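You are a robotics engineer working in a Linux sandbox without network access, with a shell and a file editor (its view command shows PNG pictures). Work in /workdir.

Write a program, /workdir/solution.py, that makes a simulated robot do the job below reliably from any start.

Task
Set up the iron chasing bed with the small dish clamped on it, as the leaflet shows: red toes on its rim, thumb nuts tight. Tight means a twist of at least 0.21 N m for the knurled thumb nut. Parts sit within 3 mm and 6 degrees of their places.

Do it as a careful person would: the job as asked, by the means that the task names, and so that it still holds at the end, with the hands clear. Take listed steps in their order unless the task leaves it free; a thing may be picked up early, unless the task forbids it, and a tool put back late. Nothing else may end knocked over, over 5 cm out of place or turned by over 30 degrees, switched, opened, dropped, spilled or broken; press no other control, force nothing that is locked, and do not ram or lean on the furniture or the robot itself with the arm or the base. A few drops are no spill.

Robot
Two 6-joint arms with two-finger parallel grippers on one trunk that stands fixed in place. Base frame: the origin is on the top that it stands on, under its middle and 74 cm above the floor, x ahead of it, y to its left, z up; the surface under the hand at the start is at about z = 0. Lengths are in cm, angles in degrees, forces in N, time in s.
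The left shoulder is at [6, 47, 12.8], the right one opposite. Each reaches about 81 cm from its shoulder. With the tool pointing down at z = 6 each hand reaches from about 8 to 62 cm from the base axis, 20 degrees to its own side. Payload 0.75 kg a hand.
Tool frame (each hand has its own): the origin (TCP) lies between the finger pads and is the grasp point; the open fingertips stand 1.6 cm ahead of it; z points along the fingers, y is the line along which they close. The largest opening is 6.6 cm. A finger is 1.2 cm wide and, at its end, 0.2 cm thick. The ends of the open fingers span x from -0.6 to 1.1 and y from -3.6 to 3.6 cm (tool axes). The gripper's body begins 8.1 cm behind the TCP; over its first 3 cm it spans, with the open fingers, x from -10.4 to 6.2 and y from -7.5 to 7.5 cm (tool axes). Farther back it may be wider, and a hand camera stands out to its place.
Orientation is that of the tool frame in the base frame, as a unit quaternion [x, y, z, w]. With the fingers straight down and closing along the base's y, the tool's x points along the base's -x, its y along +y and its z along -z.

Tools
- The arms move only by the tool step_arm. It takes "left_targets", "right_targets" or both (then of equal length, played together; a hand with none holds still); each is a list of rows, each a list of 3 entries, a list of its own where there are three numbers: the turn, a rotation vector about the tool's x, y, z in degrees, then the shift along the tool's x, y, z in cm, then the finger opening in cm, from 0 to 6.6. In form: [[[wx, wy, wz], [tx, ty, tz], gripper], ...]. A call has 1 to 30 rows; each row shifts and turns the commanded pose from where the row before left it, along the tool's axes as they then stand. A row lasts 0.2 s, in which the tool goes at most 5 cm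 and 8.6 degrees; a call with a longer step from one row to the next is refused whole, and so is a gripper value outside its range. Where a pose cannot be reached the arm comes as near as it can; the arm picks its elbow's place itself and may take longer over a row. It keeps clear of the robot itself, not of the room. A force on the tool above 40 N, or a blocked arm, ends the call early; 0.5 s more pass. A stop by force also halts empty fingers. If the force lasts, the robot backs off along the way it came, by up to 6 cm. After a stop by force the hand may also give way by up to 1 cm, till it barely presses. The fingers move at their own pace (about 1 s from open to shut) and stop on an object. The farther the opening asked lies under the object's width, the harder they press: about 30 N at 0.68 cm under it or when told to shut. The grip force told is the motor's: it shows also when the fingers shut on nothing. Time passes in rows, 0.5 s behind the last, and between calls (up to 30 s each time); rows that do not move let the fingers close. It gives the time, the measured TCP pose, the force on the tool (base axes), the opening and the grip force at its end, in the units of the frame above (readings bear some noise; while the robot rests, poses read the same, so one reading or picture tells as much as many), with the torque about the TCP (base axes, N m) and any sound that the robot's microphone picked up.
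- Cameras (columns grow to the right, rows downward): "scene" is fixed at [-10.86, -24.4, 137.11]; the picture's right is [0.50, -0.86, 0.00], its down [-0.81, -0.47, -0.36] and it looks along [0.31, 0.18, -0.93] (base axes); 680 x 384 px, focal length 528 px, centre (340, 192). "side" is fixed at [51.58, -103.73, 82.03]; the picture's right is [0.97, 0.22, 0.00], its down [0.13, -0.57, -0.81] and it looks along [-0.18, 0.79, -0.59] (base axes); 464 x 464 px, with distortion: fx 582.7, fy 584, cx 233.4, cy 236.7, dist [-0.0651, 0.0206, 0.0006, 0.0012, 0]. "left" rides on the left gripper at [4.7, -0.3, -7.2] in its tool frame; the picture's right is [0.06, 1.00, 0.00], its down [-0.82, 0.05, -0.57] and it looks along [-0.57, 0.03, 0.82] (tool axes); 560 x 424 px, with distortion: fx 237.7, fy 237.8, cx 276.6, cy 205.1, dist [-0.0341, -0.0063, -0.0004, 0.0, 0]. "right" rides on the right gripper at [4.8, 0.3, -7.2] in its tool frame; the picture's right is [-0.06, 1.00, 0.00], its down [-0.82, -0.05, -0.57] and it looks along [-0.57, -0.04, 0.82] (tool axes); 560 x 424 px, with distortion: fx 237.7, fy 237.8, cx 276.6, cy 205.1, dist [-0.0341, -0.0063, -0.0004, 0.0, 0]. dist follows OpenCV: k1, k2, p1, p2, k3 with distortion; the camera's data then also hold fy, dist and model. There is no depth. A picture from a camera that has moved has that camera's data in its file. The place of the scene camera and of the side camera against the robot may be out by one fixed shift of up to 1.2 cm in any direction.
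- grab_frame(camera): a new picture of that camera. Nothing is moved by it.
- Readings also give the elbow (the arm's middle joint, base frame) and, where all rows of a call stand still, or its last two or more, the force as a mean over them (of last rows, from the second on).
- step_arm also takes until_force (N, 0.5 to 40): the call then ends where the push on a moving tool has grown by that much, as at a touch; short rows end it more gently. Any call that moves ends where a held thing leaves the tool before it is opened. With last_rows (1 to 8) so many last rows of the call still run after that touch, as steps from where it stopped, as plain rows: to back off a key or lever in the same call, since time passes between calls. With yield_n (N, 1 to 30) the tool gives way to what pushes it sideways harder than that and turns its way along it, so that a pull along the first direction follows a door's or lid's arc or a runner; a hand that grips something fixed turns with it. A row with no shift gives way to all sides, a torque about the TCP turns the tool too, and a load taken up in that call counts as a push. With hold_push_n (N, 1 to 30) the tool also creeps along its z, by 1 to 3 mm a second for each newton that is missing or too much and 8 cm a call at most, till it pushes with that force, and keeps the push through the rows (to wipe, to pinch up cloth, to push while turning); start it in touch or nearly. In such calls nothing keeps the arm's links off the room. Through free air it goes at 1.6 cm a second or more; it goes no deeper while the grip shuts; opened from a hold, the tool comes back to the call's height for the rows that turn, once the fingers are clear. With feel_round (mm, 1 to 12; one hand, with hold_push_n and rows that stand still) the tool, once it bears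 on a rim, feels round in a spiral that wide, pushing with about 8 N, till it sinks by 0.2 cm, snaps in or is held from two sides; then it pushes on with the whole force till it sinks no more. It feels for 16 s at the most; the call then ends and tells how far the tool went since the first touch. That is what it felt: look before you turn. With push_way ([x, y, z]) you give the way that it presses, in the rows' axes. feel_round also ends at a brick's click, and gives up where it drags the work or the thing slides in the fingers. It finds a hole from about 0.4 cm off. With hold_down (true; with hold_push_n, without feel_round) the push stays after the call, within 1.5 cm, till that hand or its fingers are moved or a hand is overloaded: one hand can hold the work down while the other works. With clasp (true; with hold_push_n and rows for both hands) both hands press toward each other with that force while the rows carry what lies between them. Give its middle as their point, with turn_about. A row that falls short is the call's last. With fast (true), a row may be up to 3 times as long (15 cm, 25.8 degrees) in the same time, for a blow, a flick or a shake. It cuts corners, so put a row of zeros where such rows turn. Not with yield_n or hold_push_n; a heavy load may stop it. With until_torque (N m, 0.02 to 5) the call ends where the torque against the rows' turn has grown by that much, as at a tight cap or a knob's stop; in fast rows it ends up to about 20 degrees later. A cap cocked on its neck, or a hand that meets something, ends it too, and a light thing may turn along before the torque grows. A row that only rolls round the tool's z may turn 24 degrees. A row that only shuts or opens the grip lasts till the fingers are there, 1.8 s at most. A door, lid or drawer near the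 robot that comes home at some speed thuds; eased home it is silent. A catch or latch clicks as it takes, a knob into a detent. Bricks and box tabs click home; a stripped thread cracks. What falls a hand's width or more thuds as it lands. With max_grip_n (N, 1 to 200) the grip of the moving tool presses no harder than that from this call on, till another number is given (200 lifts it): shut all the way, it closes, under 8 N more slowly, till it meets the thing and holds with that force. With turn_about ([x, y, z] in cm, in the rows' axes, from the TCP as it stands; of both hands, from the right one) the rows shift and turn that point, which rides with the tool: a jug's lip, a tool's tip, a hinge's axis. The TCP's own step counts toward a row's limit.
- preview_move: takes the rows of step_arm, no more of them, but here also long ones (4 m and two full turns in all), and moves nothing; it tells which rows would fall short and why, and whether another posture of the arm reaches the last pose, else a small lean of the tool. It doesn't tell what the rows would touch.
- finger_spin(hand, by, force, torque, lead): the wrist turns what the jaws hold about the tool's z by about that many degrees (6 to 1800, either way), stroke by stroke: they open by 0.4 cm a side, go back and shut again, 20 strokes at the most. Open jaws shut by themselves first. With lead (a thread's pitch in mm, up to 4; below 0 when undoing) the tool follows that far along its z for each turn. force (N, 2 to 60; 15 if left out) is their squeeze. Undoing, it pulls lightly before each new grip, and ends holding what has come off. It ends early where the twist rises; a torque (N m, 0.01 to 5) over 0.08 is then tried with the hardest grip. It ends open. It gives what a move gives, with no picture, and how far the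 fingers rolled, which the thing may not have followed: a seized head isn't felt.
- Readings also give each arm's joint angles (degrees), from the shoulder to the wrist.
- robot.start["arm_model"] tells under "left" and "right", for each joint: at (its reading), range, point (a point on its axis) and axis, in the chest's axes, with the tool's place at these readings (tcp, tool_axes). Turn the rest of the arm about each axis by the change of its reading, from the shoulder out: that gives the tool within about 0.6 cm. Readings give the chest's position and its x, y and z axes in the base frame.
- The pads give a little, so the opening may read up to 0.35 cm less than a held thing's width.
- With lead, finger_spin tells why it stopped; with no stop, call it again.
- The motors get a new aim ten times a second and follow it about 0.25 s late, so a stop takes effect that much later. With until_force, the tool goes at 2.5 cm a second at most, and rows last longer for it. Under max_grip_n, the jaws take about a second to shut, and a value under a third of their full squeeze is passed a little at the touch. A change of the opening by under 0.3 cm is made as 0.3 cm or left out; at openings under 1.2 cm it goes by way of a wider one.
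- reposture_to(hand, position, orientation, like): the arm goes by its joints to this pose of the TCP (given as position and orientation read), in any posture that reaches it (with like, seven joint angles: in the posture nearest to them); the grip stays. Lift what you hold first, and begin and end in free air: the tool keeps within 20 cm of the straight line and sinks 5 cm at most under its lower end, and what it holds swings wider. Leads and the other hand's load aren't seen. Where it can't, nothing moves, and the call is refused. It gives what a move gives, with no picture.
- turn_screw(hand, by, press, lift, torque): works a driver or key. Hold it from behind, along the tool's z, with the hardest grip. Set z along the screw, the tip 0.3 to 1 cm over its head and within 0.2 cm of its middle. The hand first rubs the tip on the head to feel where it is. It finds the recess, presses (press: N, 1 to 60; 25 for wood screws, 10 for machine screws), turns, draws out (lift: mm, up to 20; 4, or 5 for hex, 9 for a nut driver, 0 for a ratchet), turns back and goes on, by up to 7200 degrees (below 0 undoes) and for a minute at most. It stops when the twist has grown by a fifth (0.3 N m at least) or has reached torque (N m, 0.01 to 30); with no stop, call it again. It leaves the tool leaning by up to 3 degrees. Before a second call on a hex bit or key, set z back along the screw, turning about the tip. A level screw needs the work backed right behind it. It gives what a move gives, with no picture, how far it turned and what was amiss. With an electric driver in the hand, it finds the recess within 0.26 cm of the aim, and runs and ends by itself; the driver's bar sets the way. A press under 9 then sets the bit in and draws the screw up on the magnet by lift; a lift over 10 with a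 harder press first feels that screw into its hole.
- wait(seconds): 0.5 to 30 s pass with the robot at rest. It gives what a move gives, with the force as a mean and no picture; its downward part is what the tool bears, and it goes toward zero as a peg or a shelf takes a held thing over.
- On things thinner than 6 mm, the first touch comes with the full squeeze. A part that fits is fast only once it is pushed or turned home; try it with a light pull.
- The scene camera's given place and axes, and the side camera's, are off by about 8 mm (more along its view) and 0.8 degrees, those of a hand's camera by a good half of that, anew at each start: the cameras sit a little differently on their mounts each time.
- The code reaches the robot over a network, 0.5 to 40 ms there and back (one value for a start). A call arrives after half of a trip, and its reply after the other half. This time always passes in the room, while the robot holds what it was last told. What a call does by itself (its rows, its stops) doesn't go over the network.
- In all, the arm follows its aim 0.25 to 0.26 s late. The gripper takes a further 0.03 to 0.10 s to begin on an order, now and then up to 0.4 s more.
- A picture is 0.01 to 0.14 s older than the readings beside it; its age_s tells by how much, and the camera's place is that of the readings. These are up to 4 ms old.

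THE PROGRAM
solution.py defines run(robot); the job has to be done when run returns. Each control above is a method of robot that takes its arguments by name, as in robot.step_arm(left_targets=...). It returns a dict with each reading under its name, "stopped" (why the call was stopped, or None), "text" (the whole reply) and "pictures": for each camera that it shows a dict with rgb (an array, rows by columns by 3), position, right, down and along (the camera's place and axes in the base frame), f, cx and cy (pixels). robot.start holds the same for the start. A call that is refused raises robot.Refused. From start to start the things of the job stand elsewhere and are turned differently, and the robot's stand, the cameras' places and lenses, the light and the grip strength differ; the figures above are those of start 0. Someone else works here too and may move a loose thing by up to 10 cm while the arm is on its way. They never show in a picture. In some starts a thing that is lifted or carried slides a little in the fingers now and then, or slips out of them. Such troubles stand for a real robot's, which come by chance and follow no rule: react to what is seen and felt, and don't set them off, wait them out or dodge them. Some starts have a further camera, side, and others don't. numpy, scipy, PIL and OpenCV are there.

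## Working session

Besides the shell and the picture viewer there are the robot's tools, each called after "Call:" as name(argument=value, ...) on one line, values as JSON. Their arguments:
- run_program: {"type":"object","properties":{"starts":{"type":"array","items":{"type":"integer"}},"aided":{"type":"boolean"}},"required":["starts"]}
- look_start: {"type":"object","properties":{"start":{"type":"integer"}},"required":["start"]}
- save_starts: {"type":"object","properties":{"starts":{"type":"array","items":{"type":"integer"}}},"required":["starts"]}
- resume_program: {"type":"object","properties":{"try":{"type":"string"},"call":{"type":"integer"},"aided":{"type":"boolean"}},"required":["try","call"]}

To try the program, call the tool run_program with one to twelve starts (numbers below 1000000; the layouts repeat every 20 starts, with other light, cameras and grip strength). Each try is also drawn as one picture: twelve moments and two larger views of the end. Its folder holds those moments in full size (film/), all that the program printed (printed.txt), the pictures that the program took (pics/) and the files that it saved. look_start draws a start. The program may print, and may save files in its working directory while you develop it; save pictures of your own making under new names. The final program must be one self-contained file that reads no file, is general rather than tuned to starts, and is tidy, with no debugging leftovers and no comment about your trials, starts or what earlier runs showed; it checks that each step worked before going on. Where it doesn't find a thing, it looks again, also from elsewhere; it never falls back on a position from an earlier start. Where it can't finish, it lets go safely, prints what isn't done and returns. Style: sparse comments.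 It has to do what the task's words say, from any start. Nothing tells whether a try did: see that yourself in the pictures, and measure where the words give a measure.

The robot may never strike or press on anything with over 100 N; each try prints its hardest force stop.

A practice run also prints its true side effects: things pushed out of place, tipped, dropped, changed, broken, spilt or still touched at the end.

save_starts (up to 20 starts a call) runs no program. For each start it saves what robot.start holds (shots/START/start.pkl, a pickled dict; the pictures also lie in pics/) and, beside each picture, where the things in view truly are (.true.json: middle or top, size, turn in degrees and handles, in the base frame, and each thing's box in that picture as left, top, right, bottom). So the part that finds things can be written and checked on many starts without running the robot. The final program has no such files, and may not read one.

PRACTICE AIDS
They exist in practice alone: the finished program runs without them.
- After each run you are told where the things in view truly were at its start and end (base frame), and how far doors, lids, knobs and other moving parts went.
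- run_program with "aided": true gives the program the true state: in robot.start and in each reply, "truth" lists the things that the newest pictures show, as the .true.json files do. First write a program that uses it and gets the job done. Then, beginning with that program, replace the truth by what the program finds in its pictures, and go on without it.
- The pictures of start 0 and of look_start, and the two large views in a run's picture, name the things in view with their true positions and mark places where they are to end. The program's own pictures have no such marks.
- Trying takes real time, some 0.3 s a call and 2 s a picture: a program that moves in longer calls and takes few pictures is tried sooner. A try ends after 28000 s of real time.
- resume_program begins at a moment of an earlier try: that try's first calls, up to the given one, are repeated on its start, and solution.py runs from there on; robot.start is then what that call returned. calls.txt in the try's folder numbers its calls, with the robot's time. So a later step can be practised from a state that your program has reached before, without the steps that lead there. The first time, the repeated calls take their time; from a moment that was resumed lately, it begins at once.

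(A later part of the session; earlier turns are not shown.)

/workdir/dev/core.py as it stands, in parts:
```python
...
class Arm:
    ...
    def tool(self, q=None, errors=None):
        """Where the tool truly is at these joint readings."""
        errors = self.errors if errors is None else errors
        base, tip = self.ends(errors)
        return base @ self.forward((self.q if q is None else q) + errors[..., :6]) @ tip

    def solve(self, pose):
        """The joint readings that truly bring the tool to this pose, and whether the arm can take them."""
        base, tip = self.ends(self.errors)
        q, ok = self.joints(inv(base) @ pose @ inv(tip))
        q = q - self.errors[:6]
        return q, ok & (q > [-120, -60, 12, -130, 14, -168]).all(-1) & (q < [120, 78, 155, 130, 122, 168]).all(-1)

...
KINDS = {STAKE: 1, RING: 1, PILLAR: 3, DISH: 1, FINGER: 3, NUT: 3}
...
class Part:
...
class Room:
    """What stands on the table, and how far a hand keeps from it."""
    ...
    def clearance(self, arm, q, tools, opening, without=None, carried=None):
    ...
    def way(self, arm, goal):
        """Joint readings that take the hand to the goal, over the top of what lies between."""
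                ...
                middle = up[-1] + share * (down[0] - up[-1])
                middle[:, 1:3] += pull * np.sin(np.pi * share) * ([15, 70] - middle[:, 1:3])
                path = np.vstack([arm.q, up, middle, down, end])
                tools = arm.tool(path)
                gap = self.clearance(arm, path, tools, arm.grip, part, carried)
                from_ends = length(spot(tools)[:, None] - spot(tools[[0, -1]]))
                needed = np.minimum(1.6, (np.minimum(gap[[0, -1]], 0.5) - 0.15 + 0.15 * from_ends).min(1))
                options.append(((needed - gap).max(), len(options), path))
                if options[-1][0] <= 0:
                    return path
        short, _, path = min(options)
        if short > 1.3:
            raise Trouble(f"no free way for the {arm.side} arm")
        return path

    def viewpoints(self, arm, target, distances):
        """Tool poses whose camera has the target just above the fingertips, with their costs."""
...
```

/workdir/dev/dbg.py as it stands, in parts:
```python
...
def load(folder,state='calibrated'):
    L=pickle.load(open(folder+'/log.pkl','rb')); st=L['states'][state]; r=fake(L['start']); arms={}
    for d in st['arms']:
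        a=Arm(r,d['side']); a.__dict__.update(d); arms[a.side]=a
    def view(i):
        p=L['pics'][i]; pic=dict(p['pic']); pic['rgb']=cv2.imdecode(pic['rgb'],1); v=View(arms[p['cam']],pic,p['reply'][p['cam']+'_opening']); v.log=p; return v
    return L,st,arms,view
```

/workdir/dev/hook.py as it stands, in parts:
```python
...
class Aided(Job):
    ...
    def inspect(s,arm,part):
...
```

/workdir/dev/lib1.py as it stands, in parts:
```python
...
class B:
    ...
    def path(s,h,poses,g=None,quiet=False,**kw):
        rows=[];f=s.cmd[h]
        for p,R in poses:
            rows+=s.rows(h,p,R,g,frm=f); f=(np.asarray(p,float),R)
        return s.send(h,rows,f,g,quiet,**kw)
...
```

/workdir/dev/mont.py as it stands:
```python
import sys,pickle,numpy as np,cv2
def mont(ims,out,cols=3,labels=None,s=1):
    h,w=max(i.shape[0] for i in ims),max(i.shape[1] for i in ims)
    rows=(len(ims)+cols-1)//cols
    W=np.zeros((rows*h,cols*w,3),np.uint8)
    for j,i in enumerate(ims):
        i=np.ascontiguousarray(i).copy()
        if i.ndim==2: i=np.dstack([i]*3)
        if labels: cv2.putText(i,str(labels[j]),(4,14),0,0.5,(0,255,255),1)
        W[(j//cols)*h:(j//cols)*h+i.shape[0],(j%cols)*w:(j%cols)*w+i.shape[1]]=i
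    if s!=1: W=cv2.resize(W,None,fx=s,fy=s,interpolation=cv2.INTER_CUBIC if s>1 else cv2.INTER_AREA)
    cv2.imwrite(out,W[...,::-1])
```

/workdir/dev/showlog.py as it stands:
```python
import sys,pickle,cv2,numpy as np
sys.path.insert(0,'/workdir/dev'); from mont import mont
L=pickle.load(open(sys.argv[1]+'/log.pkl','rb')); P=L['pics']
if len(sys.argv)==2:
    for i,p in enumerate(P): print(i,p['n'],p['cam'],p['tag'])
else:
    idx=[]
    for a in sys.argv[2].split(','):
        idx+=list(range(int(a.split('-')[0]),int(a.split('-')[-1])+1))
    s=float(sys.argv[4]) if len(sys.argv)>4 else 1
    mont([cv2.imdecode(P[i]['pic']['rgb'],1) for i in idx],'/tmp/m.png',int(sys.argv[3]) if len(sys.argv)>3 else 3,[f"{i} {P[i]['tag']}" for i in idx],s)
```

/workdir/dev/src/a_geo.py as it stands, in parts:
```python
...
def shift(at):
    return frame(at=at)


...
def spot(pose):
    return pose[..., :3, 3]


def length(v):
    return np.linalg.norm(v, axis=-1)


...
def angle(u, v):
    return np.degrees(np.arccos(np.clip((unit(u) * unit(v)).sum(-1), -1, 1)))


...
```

Call:
resume_program(try="008_start1", call=267, aided=true)

```text
start 1: the program ran to its end; ended at 708 s after 107 calls; force stops 0; side effects: none; picture: runs/009_start1/film.png
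truly, at the start (base frame, cm): iron chasing bed middle [31.0, 2.5, 4.7], turned -90.0 degrees; round steel stake middle [27.3, -34.1, 1.8], turned -51.0 degrees; wooden backing ring middle [42.6, -18.4, 1.8], turned 83.0 degrees; small scribed dish middle [41.2, 33.4, 2.0], turned 83.0 degrees; clamp pillar middle [10.9, 17.3, 1.8], turned -95.0 degrees; red-toed clamp finger middle [28.5, -15.5, 1.5], turned -180.0 degrees; clamp pillar middle [25.6, 29.7, 2.8], turned -80.0 degrees; red-toed clamp finger middle [30.8, -23.1, 1.5], turned 58.0 degrees; clamp pillar middle [13.9, 30.6, 1.8], turned 78.0 degrees; red-toed clamp finger middle [38.1, -34.5, 1.5], turned 115.0 degrees; knurled thumb nut middle [12.0, -32.3, 0.9], turned 59.0 degrees; knurled thumb nut middle [13.7, -5.9, 0.9], turned -29.0 degrees; knurled thumb nut middle [13.4, -17.7, 0.9], turned 40.0 degrees; beige felt board middle [31.0, 2.5, 0.5], turned -90.0 degrees; leaflet middle [58.5, 2.5, 13.3], turned -90.0 degrees
truly, at the end (base frame, cm): iron chasing bed middle [31.0, 2.5, 4.7], turned -90.0 degrees; round steel stake middle [31.0, 2.4, 3.6], turned -21.0 degrees; wooden backing ring middle [30.9, 2.4, 3.6], turned 117.0 degrees; small scribed dish middle [31.3, 2.6, 5.4], turned 34.0 degrees; clamp pillar middle [26.9, 9.7, 4.6], turned -84.0 degrees; red-toed clamp finger middle [40.0, 2.4, 6.9], turned 0.0 degrees; clamp pillar middle [39.5, 2.5, 4.6], turned -53.0 degrees; red-toed clamp finger middle [26.5, 10.2, 6.9], turned 120.0 degrees; clamp pillar middle [26.8, -4.8, 4.6], turned -173.0 degrees; red-toed clamp finger middle [26.4, -5.4, 6.9], turned -120.0 degrees; knurled thumb nut middle [12.0, -32.3, 0.9], turned 59.0 degrees; knurled thumb nut middle [39.5, 2.5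, 8.2], turned -73.0 degrees; knurled thumb nut middle [13.4, -17.7, 0.9], turned 40.0 degrees; beige felt board middle [31.0, 2.5, 0.5], turned -90.0 degrees; leaflet middle [58.5, 2.5, 13.3], turned -90.0 degrees
52 F [-4.2, 8.1, 0.2] M [-0.07, -0.21, 0.04]
  truth [ 0.1  -0.    0.15] 0 7.0 [7.5, 9.2]
  back err [ 0.04  0.02 -0.04] q6 -139.5 lag -0.99 op 3.81 F [6.8, -9.9, 2.4] M [0.17, 0.02, 0.04]
  shut err [-0.06 -0.1  -0.04] q6 -139.9 lag -0.74 op 2.55 F [1.8, -1.2, 0.4] M [0.05, -0.06, 0.0]
  turn err [-0.17 -0.   -0.05] q6 -70.5 lag -0.14 op 2.52 F [-2.9, 3.2, -0.4] M [-0.15, 0.02, 0.02]
  turn err [-0.13  0.1  -0.06] q6 -0.5 lag -0.06 op 2.52 F [1.6, -2.7, 1.3] M [0.39, 0.03, 0.08]
  turn err [ 0.02  0.1  -0.07] q6 69.8 lag -0.15 op 2.52 F [-7.0, 10.8, 0.0] M [-0.11, -0.14, 0.06]
  turn err [ 0.03 -0.01 -0.09] q6 139.9 lag -0.36 op 2.52 F [2.3, -3.7, -0.4] M [0.17, -0.15, 0.1]
  truth [ 0.1  -0.    0.05] 0 97.0 [7.4, 9.1]
  back err [ 0.07 -0.05  0.41] q6 -139.5 lag -1.07 op 3.81 F [-2.1, 1.6, 0.5] M [0.07, 0.03, 0.0]
  shut err [-0.1  -0.21  0.33] q6 -139.8 lag -0.98 op 2.52 F [5.5, -8.7, 5.9] M [0.2, 0.25, -0.02]
  turn err [-0.33 -0.07  0.29] q6 -70.3 lag -0.46 op 2.52 F [-0.7, 1.4, 2.7] M [0.12, 0.0, 0.07]
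  turn err [-0.19  0.18  0.24] q6 -0.1 lag -0.47 op 2.5 F [-0.8, 0.2, 5.2] M [0.34, 0.17, 0.06]
   # 362 step_arm stopped in row 5 (left hand): the torque grew by the amount asked; the commanded pose is now the measured one ['stopped in row 5 (left hand): the torque grew by the amount asked; the commanded pose is now the measured one']
  turn err [-0.06  0.16  0.25] q6 41.6 lag 0.00 op 2.52 F [-6.3, 9.4, 0.1] M [-0.17, -0.08, -0.22]
  truth [ 0.1  -0.    0.05] 0 -72.0 [7.3, 9.0]
== stall call 363 cpu 2
  more err [-0.07  0.17  0.25] q6 41.5 lag 1.16 op 2.5 F [5.9, -7.5, 4.5] M [0.21, 0.21, 0.01]
  more err [-0.07  0.17  0.24] q6 41.5 lag 2.16 op 2.5 F [7.8, -11.6, 6.5] M [0.25, 0.2, 0.13]
  more err [-0.06  0.17  0.26] q6 42.0 lag 2.67 op 2.5 F [-10.5, 13.0, -0.8] M [-0.13, -0.27, 0.23]
  more err [-0.07  0.17  0.25] q6 42.7 lag 2.93 op 2.52 F [2.5, -3.3, 2.9] M [0.21, 0.15, 0.29]
  more err [-0.07  0.17  0.25] q6 43.5 lag 3.13 op 2.52 F [3.9, -5.8, 4.4] M [0.24, 0.18, 0.3]
  more err [-0.06  0.15  0.27] q6 44.7 lag 2.98 op 2.52 F [-9.5, 12.2, -0.2] M [-0.16, -0.31, 0.29]
  more err [-0.07  0.16  0.26] q6 45.2 lag 3.50 op 2.52 F [7.6, -11.7, 7.7] M [0.24, 0.18, 0.34]
  more err [-0.06  0.17  0.26] q6 45.9 lag 3.77 op 2.52 F [-2.1, 1.4, 0.1] M [-0.03, -0.07, 0.35]
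  truth [ 0.1  -0.    0.05] 0 -73.0 [7.3, 9.0]
  open err [-0.08  0.18  0.27] q6 48.3 lag 1.40 op 3.81 F [-4.5, 5.6, -1.8] M [-0.11, -0.17, 0.0]
  truth [ 0.1  -0.    0.05] 0 -73.0 [7.3, 9.0]
```

```bash
cd /workdir; cut -c1-170 runs/009_start1/printed.txt | head -75; python3 dev/showlog.py runs/009_start1 | tail -3;  python3 dev/showlog.py runs/009_start1 4-7,13-14 3 0.9
```

```text
  seen thumb nut by left at [13.22 -6.5   0.83] d [ 0.03 -0.04 -0.07] tilt 1.0/0 sc 0.74
  plan left cost 0.1 final True open 4.38 tilt 1->0 to [39.01  1.55  8.15] q [-83.  55.  51.   4.  74. -52.] [-55.  60.  28.   5.  93.   6.] 0.4s
  pregrasp d [ 0.08 -0.01 -0.06] sc 0.73 am 52 truth d [ 0.11 -0.05 -0.12]
  gripped thumb nut op 2.7 F 32.9 err [ 0.01  0.05 -0.08] [-0.27 -0.05  0.01]
  in hand d [-0.01 -0.01  0.03  0.18  0.58 -0.  ] sc 0.71 am 41 op 2.7 truth d [-0.01 -0.02  0.04] tilt 0.8/1
  bed sh 0.56 am 24 d [0.12 0.03 0.  ]
  above err [0.05 0.   1.66] q6 6.0 lag -0.09 op 2.7 F [-1.8, 2.1, -1.9] M [-0.05, -0.05, -0.01]
  0.9 err [-0.05 -0.08  0.97] q6 5.9 lag -0.06 op 2.7 F [-1.3, 1.4, -1.5] M [-0.1, -0.08, 0.03]
  0.6 err [-0.07 -0.02  0.67] q6 6.0 lag -0.26 op 2.7 F [8.7, -13.5, 6.6] M [0.18, 0.25, -0.04]
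  0.3 err [-0.06 -0.02  0.67] q6 6.0 lag -0.11 op 2.7 F [4.7, -5.7, 5.0] M [0.17, 0.12, 0.01]
  0 err [-0.06 -0.03  0.67] q6 6.0 lag -0.05 op 2.7 F [-1.6, 3.9, 3.8] M [-0.08, -0.08, 0.0]
  truth [0.   0.   0.65] 0 -58.0 [7.9, 9.6]
== nut on call 293 cpu 1
  first err [-0.26  0.11  0.65] q6 125.6 lag 0.22 op 2.7 F [-1.9, 1.4, 5.5] M [0.13, 0.13, 0.04]
  truth [ 0.1  -0.    0.65] 0 -178.0 [7.9, 9.6]
  regrip err [ 0.03 -0.02 -0.1 ] q6 126.6 lag -0.12 op 3.81 F [7.2, -10.0, 1.2] M [0.11, 0.07, 0.02]
== regrip call 301 cpu 1
  back err [0.06 0.03 0.15] q6 -139.5 lag -0.67 op 3.81 F [5.6, -9.3, 2.5] M [0.22, 0.06, 0.04]
  shut err [-0.06  0.   -0.16] q6 -140.0 lag -0.26 op 2.64 F [7.4, -10.2, 1.8] M [0.19, 0.16, -0.02]
  turn err [-0.3  -0.05 -0.16] q6 -70.5 lag 0.05 op 2.52 F [-11.3, 15.3, -2.9] M [-0.27, -0.1, 0.03]
  turn err [-0.18  0.17 -0.19] q6 -0.4 lag 0.19 op 2.5 F [-5.6, 9.7, 0.0] M [-0.03, -0.13, 0.03]
  turn err [ 0.03  0.17 -0.23] q6 69.6 lag 0.42 op 2.5 F [-3.6, 4.6, -0.5] M [-0.07, -0.1, 0.03]
  turn err [ 0.11  0.   -0.22] q6 139.6 lag 0.29 op 2.5 F [2.7, -3.5, 0.4] M [0.01, 0.04, 0.07]
  truth [ 0.1  -0.    0.55] 0 -81.0 [7.8, 9.5]
  back err [-0.05  0.01 -0.06] q6 -139.3 lag -0.74 op 3.81 F [-3.3, 4.7, -1.4] M [-0.19, -0.06, -0.06]
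  shut err [-0.09 -0.07 -0.05] q6 -139.7 lag -0.41 op 2.52 F [4.8, -6.8, 0.5] M [0.17, 0.22, -0.04]
  turn err [-0.18  0.01 -0.08] q6 -70.2 lag 0.10 op 2.52 F [3.9, -7.1, 2.4] M [0.19, -0.02, 0.05]
  turn err [-0.14  0.12 -0.07] q6 -0.1 lag 0.21 op 2.52 F [-0.9, 1.3, 0.1] M [0.13, 0.03, 0.08]
  turn err [-0.02  0.14 -0.1 ] q6 69.9 lag 0.28 op 2.5 F [6.2, -8.5, 4.4] M [0.31, 0.16, 0.09]
  turn err [ 0.04  0.   -0.1 ] q6 139.9 lag 0.22 op 2.5 F [-1.6, 5.5, -1.2] M [-0.07, -0.2, 0.06]
  truth [ 0.1  -0.    0.45] 0 8.0 [7.8, 9.5]
  back err [ 0.01 -0.03  0.14] q6 -139.5 lag -0.54 op 3.81 F [5.7, -9.1, 2.5] M [0.15, 0.07, 0.03]
  shut err [-0.11 -0.14  0.13] q6 -139.6 lag -0.54 op 2.53 F [3.1, -5.8, 0.8] M [0.12, 0.17, 0.02]
  turn err [-0.23 -0.02  0.12] q6 -70.3 lag 0.08 op 2.52 F [-7.4, 10.3, 0.4] M [-0.28, -0.07, 0.01]
  turn err [-0.16  0.14  0.1 ] q6 -0.3 lag 0.23 op 2.52 F [-0.1, -0.4, 3.2] M [0.3, 0.08, 0.05]
  turn err [0.02 0.14 0.05] q6 69.8 lag 0.30 op 2.52 F [-9.2, 13.5, -0.3] M [-0.14, -0.13, -0.01]
  turn err [ 0.08 -0.02  0.06] q6 140.0 lag 0.08 op 2.52 F [-3.5, 6.5, -0.6] M [-0.05, -0.19, 0.04]
  truth [ 0.1  -0.    0.35] 0 97.0 [7.7, 9.4]
  back err [0.04 0.01 0.04] q6 -139.4 lag -0.81 op 3.81 F [6.1, -8.4, 2.1] M [0.11, 0.18, -0.02]
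  shut err [-0.09 -0.15  0.04] q6 -139.7 lag -0.65 op 2.52 F [4.2, -7.0, 1.6] M [0.17, 0.11, -0.04]
  turn err [-0.24 -0.03  0.01] q6 -70.5 lag 0.12 op 2.52 F [-4.9, 4.4, -0.5] M [-0.15, 0.02, 0.03]
  turn err [-0.14  0.12  0.  ] q6 -0.4 lag 0.14 op 2.52 F [-8.1, 10.9, -0.1] M [-0.01, -0.24, 0.02]
  turn err [ 0.02  0.15 -0.  ] q6 69.8 lag 0.11 op 2.5 F [6.2, -8.9, 5.6] M [0.34, 0.17, 0.07]
  turn err [ 0.08 -0.02 -0.  ] q6 139.6 lag 0.23 op 2.5 F [-1.2, 2.8, -0.2] M [-0.11, -0.24, -0.02]
  truth [ 0.1  -0.    0.35] 0 -172.0 [7.6, 9.3]
  back err [-0.04  0.04 -0.06] q6 -139.1 lag -0.98 op 3.81 F [-2.3, 2.2, -1.0] M [0.02, -0.07, -0.01]
  shut err [-0.05 -0.02  0.06] q6 -139.7 lag -0.48 op 2.5 F [-6.9, 9.8, 0.2] M [-0.16, -0.17, -0.02]
  turn err [-0.07 -0.02  0.05] q6 -70.1 lag -0.05 op 2.5 F [-5.2, 6.9, -0.2] M [-0.21, -0.21, 0.03]
  turn err [-0.07  0.01  0.03] q6 -0.2 lag 0.07 op 2.5 F [-7.2, 11.0, -0.7] M [-0.14, -0.2, 0.05]
  turn err [-0.07  0.04  0.01] q6 69.8 lag 0.13 op 2.5 F [1.0, -1.6, 1.5] M [0.23, -0.07, 0.06]
  turn err [-0.07  0.01 -0.02] q6 140.2 lag -0.29 op 2.5 F [-1.6, 1.5, 0.3] M [0.03, -0.1, 0.04]
  truth [ 0.1  -0.    0.25] 0 -81.0 [7.5, 9.2]
  back err [0.02 0.   0.17] q6 -139.7 lag -0.61 op 3.81 F [4.4, -6.5, 1.1] M [0.14, 0.08, 0.0]
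  shut err [-0.11 -0.15  0.16] q6 -139.7 lag -0.77 op 2.52 F [4.1, -7.2, 3.4] M [0.21, 0.21, 0.02]
  turn err [-0.25 -0.02  0.16] q6 -70.4 lag -0.04 op 2.52 F [-0.6, 0.1, 2.5] M [0.01, 0.13, 0.08]
  turn err [-0.16  0.14  0.14] q6 -0.0 lag -0.27 op 2.52 F [-11.6, 16.5, -0.9] M [-0.02, -0.27, 0.03]
  turn err [0.03 0.18 0.11] q6 70.0 lag -0.09 op 2.52 F [6.1, -8.9, 7.3] M [0.24, 0.28, 0.03]
  turn err [ 0.11 -0.04  0.1 ] q6 139.9 lag -0.03 op 2.52 F [-4.2, 8.1, 0.2] M [-0.07, -0.21, 0.04]
  truth [ 0.1  -0.    0.15] 0 7.0 [7.5, 9.2]
  back err [ 0.04  0.02 -0.04] q6 -139.5 lag -0.99 op 3.81 F [6.8, -9.9, 2.4] M [0.17, 0.02, 0.04]
  shut err [-0.06 -0.1  -0.04] q6 -139.9 lag -0.74 op 2.55 F [1.8, -1.2, 0.4] M [0.05, -0.06, 0.0]
  turn err [-0.17 -0.   -0.05] q6 -70.5 lag -0.14 op 2.52 F [-2.9, 3.2, -0.4] M [-0.15, 0.02, 0.02]
  turn err [-0.13  0.1  -0.06] q6 -0.5 lag -0.06 op 2.52 F [1.6, -2.7, 1.3] M [0.39, 0.03, 0.08]
  turn err [ 0.02  0.1  -0.07] q6 69.8 lag -0.15 op 2.52 F [-7.0, 10.8, 0.0] M [-0.11, -0.14, 0.06]
  turn err [ 0.03 -0.01 -0.09] q6 139.9 lag -0.36 op 2.52 F [2.3, -3.7, -0.4] M [0.17, -0.15, 0.1]
  truth [ 0.1  -0.    0.05] 0 97.0 [7.4, 9.1]
  back err [ 0.07 -0.05  0.41] q6 -139.5 lag -1.07 op 3.81 F [-2.1, 1.6, 0.5] M [0.07, 0.03, 0.0]
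  shut err [-0.1  -0.21  0.33] q6 -139.8 lag -0.98 op 2.52 F [5.5, -8.7, 5.9] M [0.2, 0.25, -0.02]
  turn err [-0.33 -0.07  0.29] q6 -70.3 lag -0.46 op 2.52 F [-0.7, 1.4, 2.7] M [0.12, 0.0, 0.07]
  turn err [-0.19  0.18  0.24] q6 -0.1 lag -0.47 op 2.5 F [-0.8, 0.2, 5.2] M [0.34, 0.17, 0.06]
   # 362 step_arm stopped in row 5 (left hand): the torque grew by the amount asked; the commanded pose is now the measured one ['stopped in row 5 (left hand): the torque
  turn err [-0.06  0.16  0.25] q6 41.6 lag 0.00 op 2.52 F [-6.3, 9.4, 0.1] M [-0.17, -0.08, -0.22]
  truth [ 0.1  -0.    0.05] 0 -72.0 [7.3, 9.0]
== stall call 363 cpu 2
  more err [-0.07  0.17  0.25] q6 41.5 lag 1.16 op 2.5 F [5.9, -7.5, 4.5] M [0.21, 0.21, 0.01]
14 363 left spun
15 372 left spun
16 374 left spun
```

View /tmp/m.png

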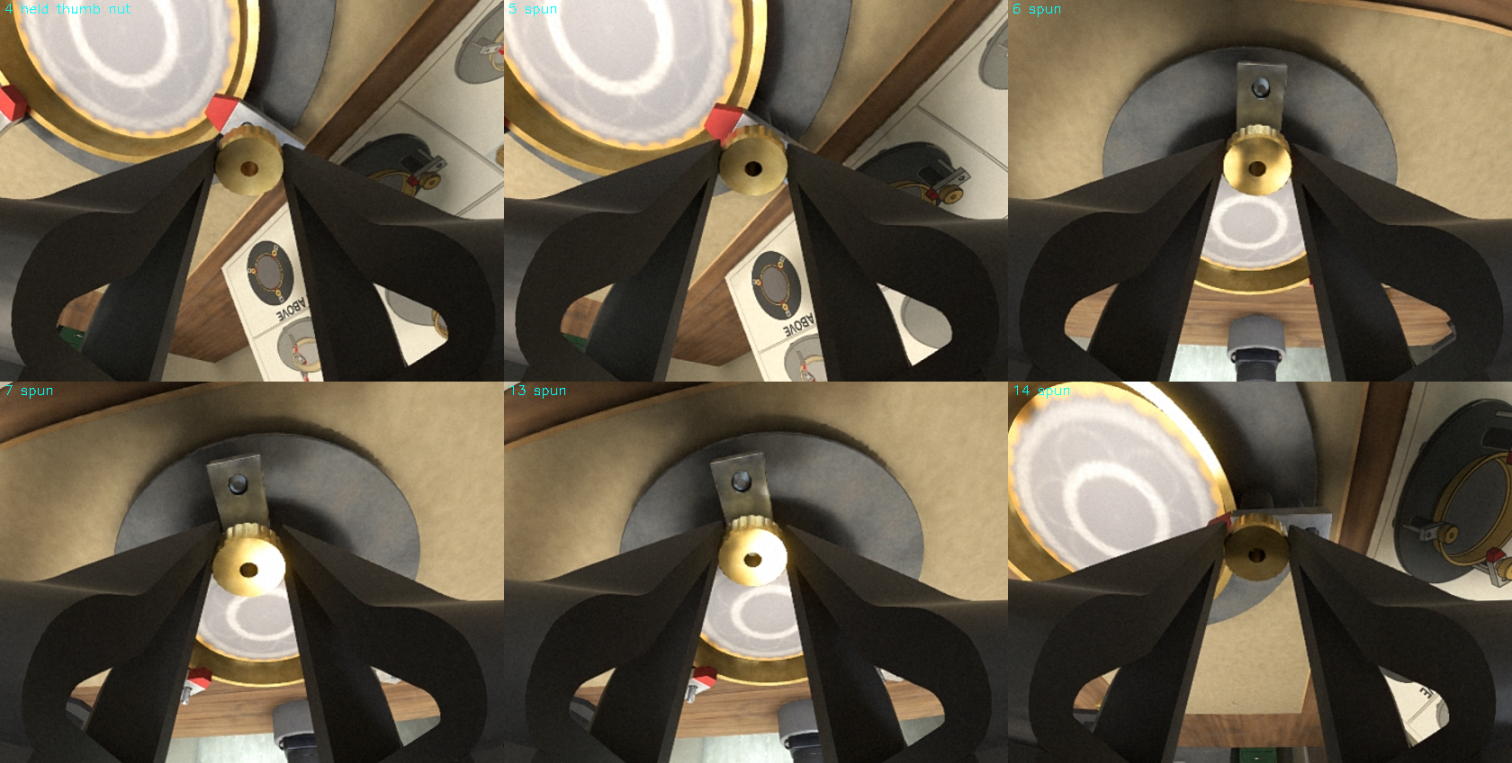

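```bash
cd /workdir; python3 - <<'E'
import json,glob,numpy as np
np.set_printoptions(precision=1,suppress=True,linewidth=200)
for n in range(20):
    T={}
    for f in glob.glob(f'shots/{n}/pics/*.true.json'):
        j=json.load(open(f))
        for t in (j if isinstance(j,list) else j.get('things',j)): T[t['name'],tuple(t['centre'])]=t
    g=lambda w:[t for t in T.values() if w in t['name']]
    b=g('bed')[0]; bo=g('board'); l=g('leaflet')[0]; c=np.array(b['centre'])
    print(n,c[:2],b['yaw'],'board',[(np.array(t['centre'])[:2]-c[:2],t['yaw'],t['size']) for t in bo],'leaf',np.array(l['centre'])[:2]-c[:2],l['yaw'],[(t['name'].split()[-1],t['tilt'],t['centre']) for t in T.values() if t['tilt']>3])
E
cat > /tmp/waydbg.py <<'E'
import sys; sys.path.insert(0,'/workdir/dev')
from dbg import *
L,st,arms,view=load('/workdir/runs/008_start0','1 ring')
print([ (i,p['tag']) for i,p in enumerate(L['pics'])][-8:])
mont([cv2.imdecode(p['pic']['rgb'],1) for p in L['pics'][-4:]],'/tmp/m.png',2)
E
python3 /tmp/waydbg.py; tail -22 runs/008_start0/printed.txt | cut -c1-200; cat runs/008_start0/calls.txt | tail -8
```

```text
0 [36.   2.5] -90.0 board [(array([0., 0.]), -90.0, [76.0, 30.0, 1.0])] leaf [26.8  1.5] -91.0 [('pillar', 90, [17.4, -3.4, 0.9])]
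1 [31.   2.5] -90.0 board [(array([0., 0.]), -90.0, [76.0, 30.0, 1.0])] leaf [27.5  0. ] -90.0 []
2 [31.   2.5] -90.0 board [(array([0., 0.]), -90.0, [76.0, 30.0, 1.0])] leaf [26.9  1.5] -90.0 [('stake', 22, [42.6, -36.5, 1.5]), ('pillar', 90, [12.5, -1.6, 0.9]), ('finger', 34, [46.9, -29.4, 0.9]), ('nut', 90, [18.1, -36.9, 1.3])]
3 [36.4  7.5] -90.0 board [(array([0., 0.]), -90.0, [76.0, 30.0, 1.0])] leaf [27.9 -0.4] -90.0 [('pillar', 90, [18.5, 26.7, 0.9]), ('pillar', 90, [19.2, 14.4, 0.9])]
4 [36.   7.5] -88.0 board [(array([0., 0.]), -88.0, [76.0, 30.0, 1.0])] leaf [28.7 -3.7] -90.0 [('nut', 180, [17.1, -20.7, 0.9])]
5 [31.5  5.7] -90.0 board [(array([0., 0.]), -90.0, [76.0, 30.0, 1.0])] leaf [26.7 -4.8] -91.0 [('stake', 22, [45.2, -33.1, 1.5]), ('nut', 13, [15.4, -2.7, 1.0]), ('nut', 180, [11.9, 2.5, 0.9])]
6 [36.3 10. ] -91.0 board [(array([0., 0.]), -91.0, [76.0, 30.0, 1.0])] leaf [28.2 -4.9] -90.0 [('nut', 12, [20.0, 4.4, 1.0])]
7 [31.   2.5] -90.0 board [(array([0., 0.]), -90.0, [76.0, 30.0, 1.0])] leaf [28.3 -1.9] -90.0 [('finger', 16, [42.0, -36.2, 1.3]), ('nut', 14, [15.0, -1.1, 1.0])]
8 [31.1  4.2] -89.0 board [(array([0., 0.]), -89.0, [76.0, 30.0, 1.0])] leaf [27.7 -2.4] -90.0 [('nut', 13, [16.8, -35.1, 1.0])]
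9 [31.6 10. ] -98.0 board [(array([-0.6, -7.5]), -90.0, [76.0, 30.0, 1.0])] leaf [27.4 -9.5] -93.0 [('stake', 21, [47.1, -28.2, 1.4])]
10 [31.   2.5] -90.0 board [(array([0., 0.]), -90.0, [76.0, 30.0, 1.0])] leaf [27.8  1.8] -90.0 [('finger', 25, [36.6, -35.8, 1.3]), ('finger', 16, [47.2, -26.5, 1.1])]
11 [36.6 11.5] -89.0 board [(array([0., 0.]), -89.0, [76.0, 30.0, 1.0])] leaf [27.8 -3.4] -91.0 [('pillar', 90, [18.6, 26.4, 0.9]), ('nut', 15, [20.8, 4.5, 1.0])]
12 [35.3 12.4] -90.0 board [(array([0., 0.]), -90.0, [76.0, 30.0, 1.0])] leaf [ 29.4 -10.2] -90.0 [('finger', 17, [45.5, -26.3, 1.2]), ('nut', 180, [27.8, -29.8, 0.9])]
13 [29.  12.3] 86.0 board [(array([ 1.9, -1.9]), -92.0, [76.0, 30.0, 1.0])] leaf [30.3 -4.2] -90.0 [('finger', 19, [30.5, -28.6, 1.1]), ('finger', 19, [38.0, -28.3, 1.3])]
14 [31.6  2.4] -89.0 board [(array([0., 0.]), -89.0, [76.0, 30.0, 1.0])] leaf [27.8 -3.9] -89.0 [('nut', 12, [15.6, -14.8, 1.0])]
15 [31.7  3.1] -89.0 board [(array([0., 0.]), -89.0, [76.0, 30.0, 1.0])] leaf [27.3 -2.2] -91.0 [('nut', 15, [15.9, -17.1, 1.0])]
16 [36.   7.5] -90.0 board [(array([0., 0.]), -90.0, [76.0, 30.0, 1.0])] leaf [28.3 -1. ] -92.0 [('nut', 90, [19.3, 4.8, 1.3])]
17 [37.6  8.5] 5.0 board [(array([-1.6, -1. ]), -90.0, [76.0, 30.0, 1.0])] leaf [25.9 -1. ] -90.0 [('stake', 25, [48.4, -31.2, 1.5]), ('nut', 16, [20.0, 1.5, 1.0])]
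18 [35.1  7.5] -168.0 board [(array([ 1.1, -0.1]), -90.0, [76.0, 30.0, 1.0])] leaf [29.5 -2.5] -90.0 [('finger', 19, [49.4, -31.0, 1.3]), ('nut', 11, [20.0, -16.1, 1.0])]
19 [31.   2.5] -90.0 board [(array([0., 0.]), -90.0, [76.0, 30.0, 1.0])] leaf [26.6 -4.8] -90.0 [('finger', 20, [27.9, -35.7, 1.4]), ('nut', 12, [14.9, -11.1, 1.0])]
[(26, 'inspect ring'), (27, 'pregrasp ring'), (28, 'held ring'), (29, 'placed'), (30, 'inspect pillar'), (31, 'inspect pillar'), (32, 'pregrasp pillar'), (33, 'held pillar')]
  in [ 0.1  -0.06 -0.28]
  down [ 0.09 -0.07  0.21] [-3.0, -7.9, -3.4]
  placed [-0.1 -0.1  0. ] 0 -54.0
== 1 ring call 96 cpu 7
  seen pillar by left at [17.41 -3.27  0.91] d [-0.05  0.04  0.01] tilt 89.8/90 sc 0.71
  plan left cost 27.4 final False open 3.6 tilt 38->53 to [16.5  4.   1.8] q [-63.  62.  45. -36.  89. 118.] [-93.  27. 119.  97.  35.  42.] 0.4s
  pregrasp d [-0.11  0.01  0.02] sc 0.70 am 52 truth d [-0.16  0.05  0.03]
  gripped pillar op 1.79 F 30.0 err [-0.08 -0.03 -0.07] [-0.   -0.35 -0.67]
  in hand d [ 0.04 -0.01  0.01  0.16  0.18  0.2 ] sc 0.65 am 34 op 1.79 truth d [ 0.15 -0.02  0.04] tilt 0.8/179
  TROUBLE no free way for the left arm
  TROUBLE no free way for the left arm
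  TROUBLE no free way for the left arm
  TROUBLE no free way for the left arm
Traceback (most recent call last):
  File "solution.py", line 1043, in run
    try: f(job)
         ~^^^^^
  File "solution.py", line 1073, in run
    m=s.fetch(kind,goal); seat(s,m,goal); s.mark(f'{i} {kind.name}')
  File "solution.py", line 1039, in fetch
    raise RuntimeError('fetch')
RuntimeError: fetch
108 220.7 s step_arm
109 227.4 s step_arm
110 229.1 s step_arm
111 229.1 s grab_frame
112 231.1 s step_arm
113 233.2 s step_arm
114 234.3 s step_arm
115 236.5 s step_arm
```

View /tmp/m.png

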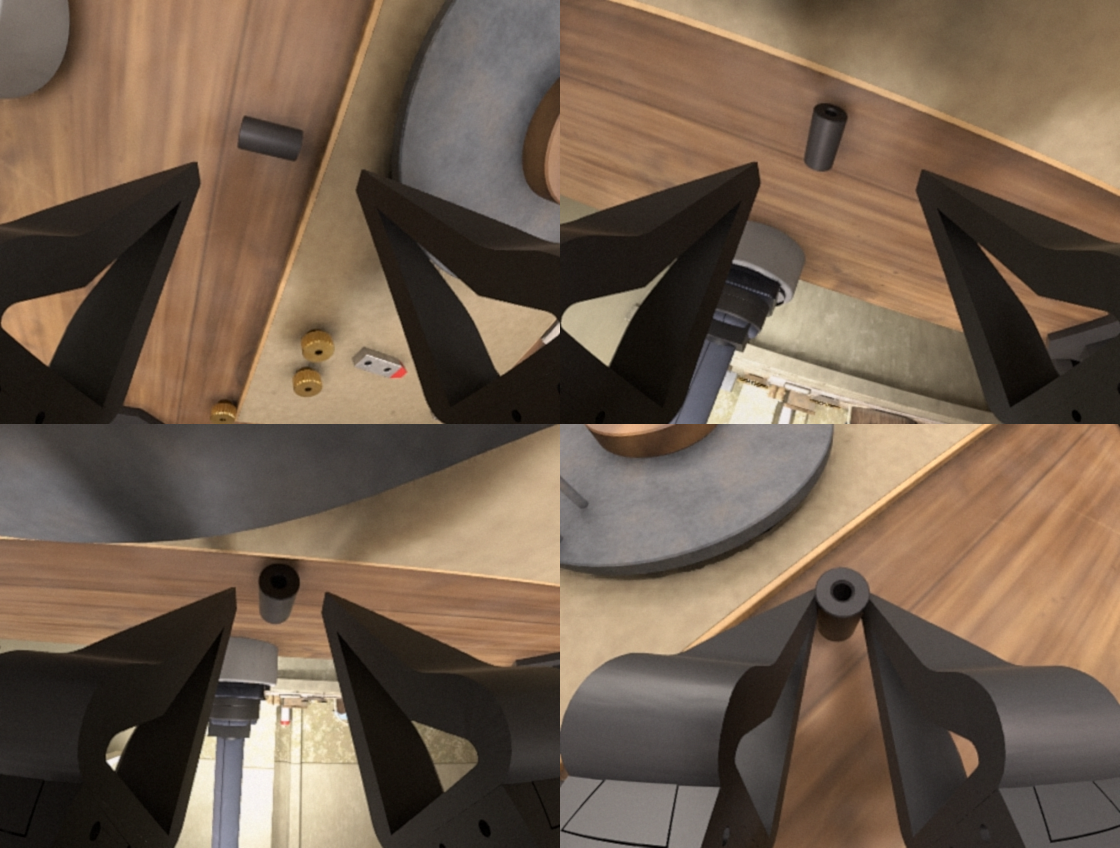

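```bash
cd /workdir; cat > /tmp/waydbg.py <<'E'
import sys; sys.path.insert(0,'/workdir/dev')
from dbg import *
L,st,arms,view=load('/workdir/runs/008_start0','1 ring')
room=Room(list(arms.values())); room.bed,room.board,room.leaflet=st['bed'],st['board'],st['leaflet']
room.parts=[Part([k for k in KINDS if k.name==n][0],p) for n,p,_ in st['parts']]
a=arms['left']; v=view(33); T=shift(-2*Z)@a.tool(v.q)@shift(-4*Z); a.q=a.solve(T)[0]; a.load=None; a.grip=6.6; print(a.q,spot(T),T[:3,:3])
p=min(room.parts,key=lambda p:length(spot(p.pose)-[17.4,-3.4,1])); p.pose=shift([16.5,4,1.8])
for h in (0,2,5,8,12,16):
    q,ok=a.solve(shift(h*Z)@T); print(h,q,ok,room.clearance(a,q[None],(shift(h*Z)@T)[None],6.6))
tools,cost=room.viewpoints(a,spot(p.pose),[15]); g=tools[cost.argmin()]; print(a.solve(g))
s=np.linspace(0,1,20)[:,None]; path=a.q+s*(a.solve(g)[0]-a.q); print(room.clearance(a,path,a.tool(path),6.6), spot(a.tool(path))[:,2])
E
python3 /tmp/waydbg.py
```

```text
[-97.82  19.89 122.31  88.54  38.55  47.47] [13.48  7.09  5.79] [[ 0.43 -0.7   0.57]
 [-0.43 -0.71 -0.56]
 [ 0.8  -0.   -0.6 ]]
0 [-97.82  19.89 122.31  88.54  38.55  47.47] True [0.81]
2 [-97.8   16.51 121.43  83.46  38.65  54.11] True [0.93]
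5 [-97.78  11.91 119.6   75.96  39.51  63.96] True [1.75]
8 [-97.76   7.94 117.16  69.    41.16  73.28] True [1.92]
12 [-97.72   3.67 113.04  60.98  44.37  84.45] True [1.92]
16 [-97.69   0.57 107.98  54.53  48.4   94.03] True [1.92]
(array([-75.17,  31.31,  78.14,  -2.51,  69.57,  -1.46]), np.True_)
[ 0.81  0.62  0.37  0.76  2.08  0.75 -0.62 -1.56 -1.6  -1.33 -0.46  0.81  1.93  2.68  2.36  1.9   1.48  1.92  2.66  3.55] [5.79 6.12 6.37 6.57 6.69 6.77 6.79 6.78 6.75 6.7  6.66 6.63 6.64 6.69 6.8  6.99 7.28 7.66 8.16 8.78]
```

```bash
cd /workdir; cat >> /tmp/waydbg.py <<'E'
target=spot(p.pose); rays = spot(tools @ a.mount) - target
c = 0.5 * cost + abs(a.solve(tools)[0] - a.q).max(1) / 60 + (angle(rays, Z) / 30) ** 2
g=tools[c.argmin()]; print(a.solve(g))
import inspect,core,textwrap
src=textwrap.dedent(inspect.getsource(Room.way)).replace("if options[-1][0] <= 0:","print(height,pull,options[-1][0].round(2),path[(needed-gap).argmax()].round(),spot(tools[(needed-gap).argmax()]),len(up),len(down))\n            if options[-1][0] <= 0:")
exec(src,core.__dict__)
core.way(room,a,g)
E
python3 /tmp/waydbg.py | tail -14
```

```text
16 [-97.69   0.57 107.98  54.53  48.4   94.03] True [1.92]
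(array([-75.17,  31.31,  78.14,  -2.51,  69.57,  -1.46]), np.True_)
[ 0.81  0.62  0.37  0.76  2.08  0.75 -0.62 -1.56 -1.6  -1.33 -0.46  0.81  1.93  2.68  2.36  1.9   1.48  1.92  2.66  3.55] [5.79 6.12 6.37 6.57 6.69 6.77 6.79 6.78 6.75 6.7  6.66 6.63 6.64 6.69 6.8  6.99 7.28 7.66 8.16 8.78]
(array([-75.27,  42.47,  61.02,  -2.35,  87.52,  -1.56]), np.True_)
0 0 3.41 [-90.  28. 100.  55.  57.  29.] [20.59  6.14  7.48] 1 1
0 1 6.82 [-94.  19.  89.  72.  48.  38.] [17.16 -3.89 24.59] 1 1
8 0 3.11 [-90.  25. 101.  54.  55.  36.] [19.69  6.11  8.85] 3 1
8 1 6.9 [-93.  18.  87.  66.  48.  44.] [17.07 -3.46 25.69] 3 1
13.5 0 3.09 [-89.  21.  93.  42.  62.  44.] [19.08  5.86 13.74] 10 7
13.5 1 6.47 [-93.  15.  82.  53.  53.  56.] [17.09 -1.99 28.18] 10 7
17 0 3.8 [-89.  18.  90.  38.  65.  51.] [18.36  5.67 17.21] 15 11
17 1 6.18 [-91.  15.  76.  44.  60.  58.] [17.51 -0.73 29.77] 15 11
22 0 4.39 [-89.  17.  79.  32.  74.  56.] [17.67  5.14 22.21] 21 17
22 1 5.58 [-90.  15.  72.  36.  70.  63.] [17.25  1.63 29.36] 21 17Traceback (most recent call last):
  File "/tmp/waydbg.py", line 18, in <module>
    core.way(room,a,g)
    ~~~~~~~~^^^^^^^^^^
  File "<string>", line 34, in way
core.Trouble: no free way for the left arm
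```

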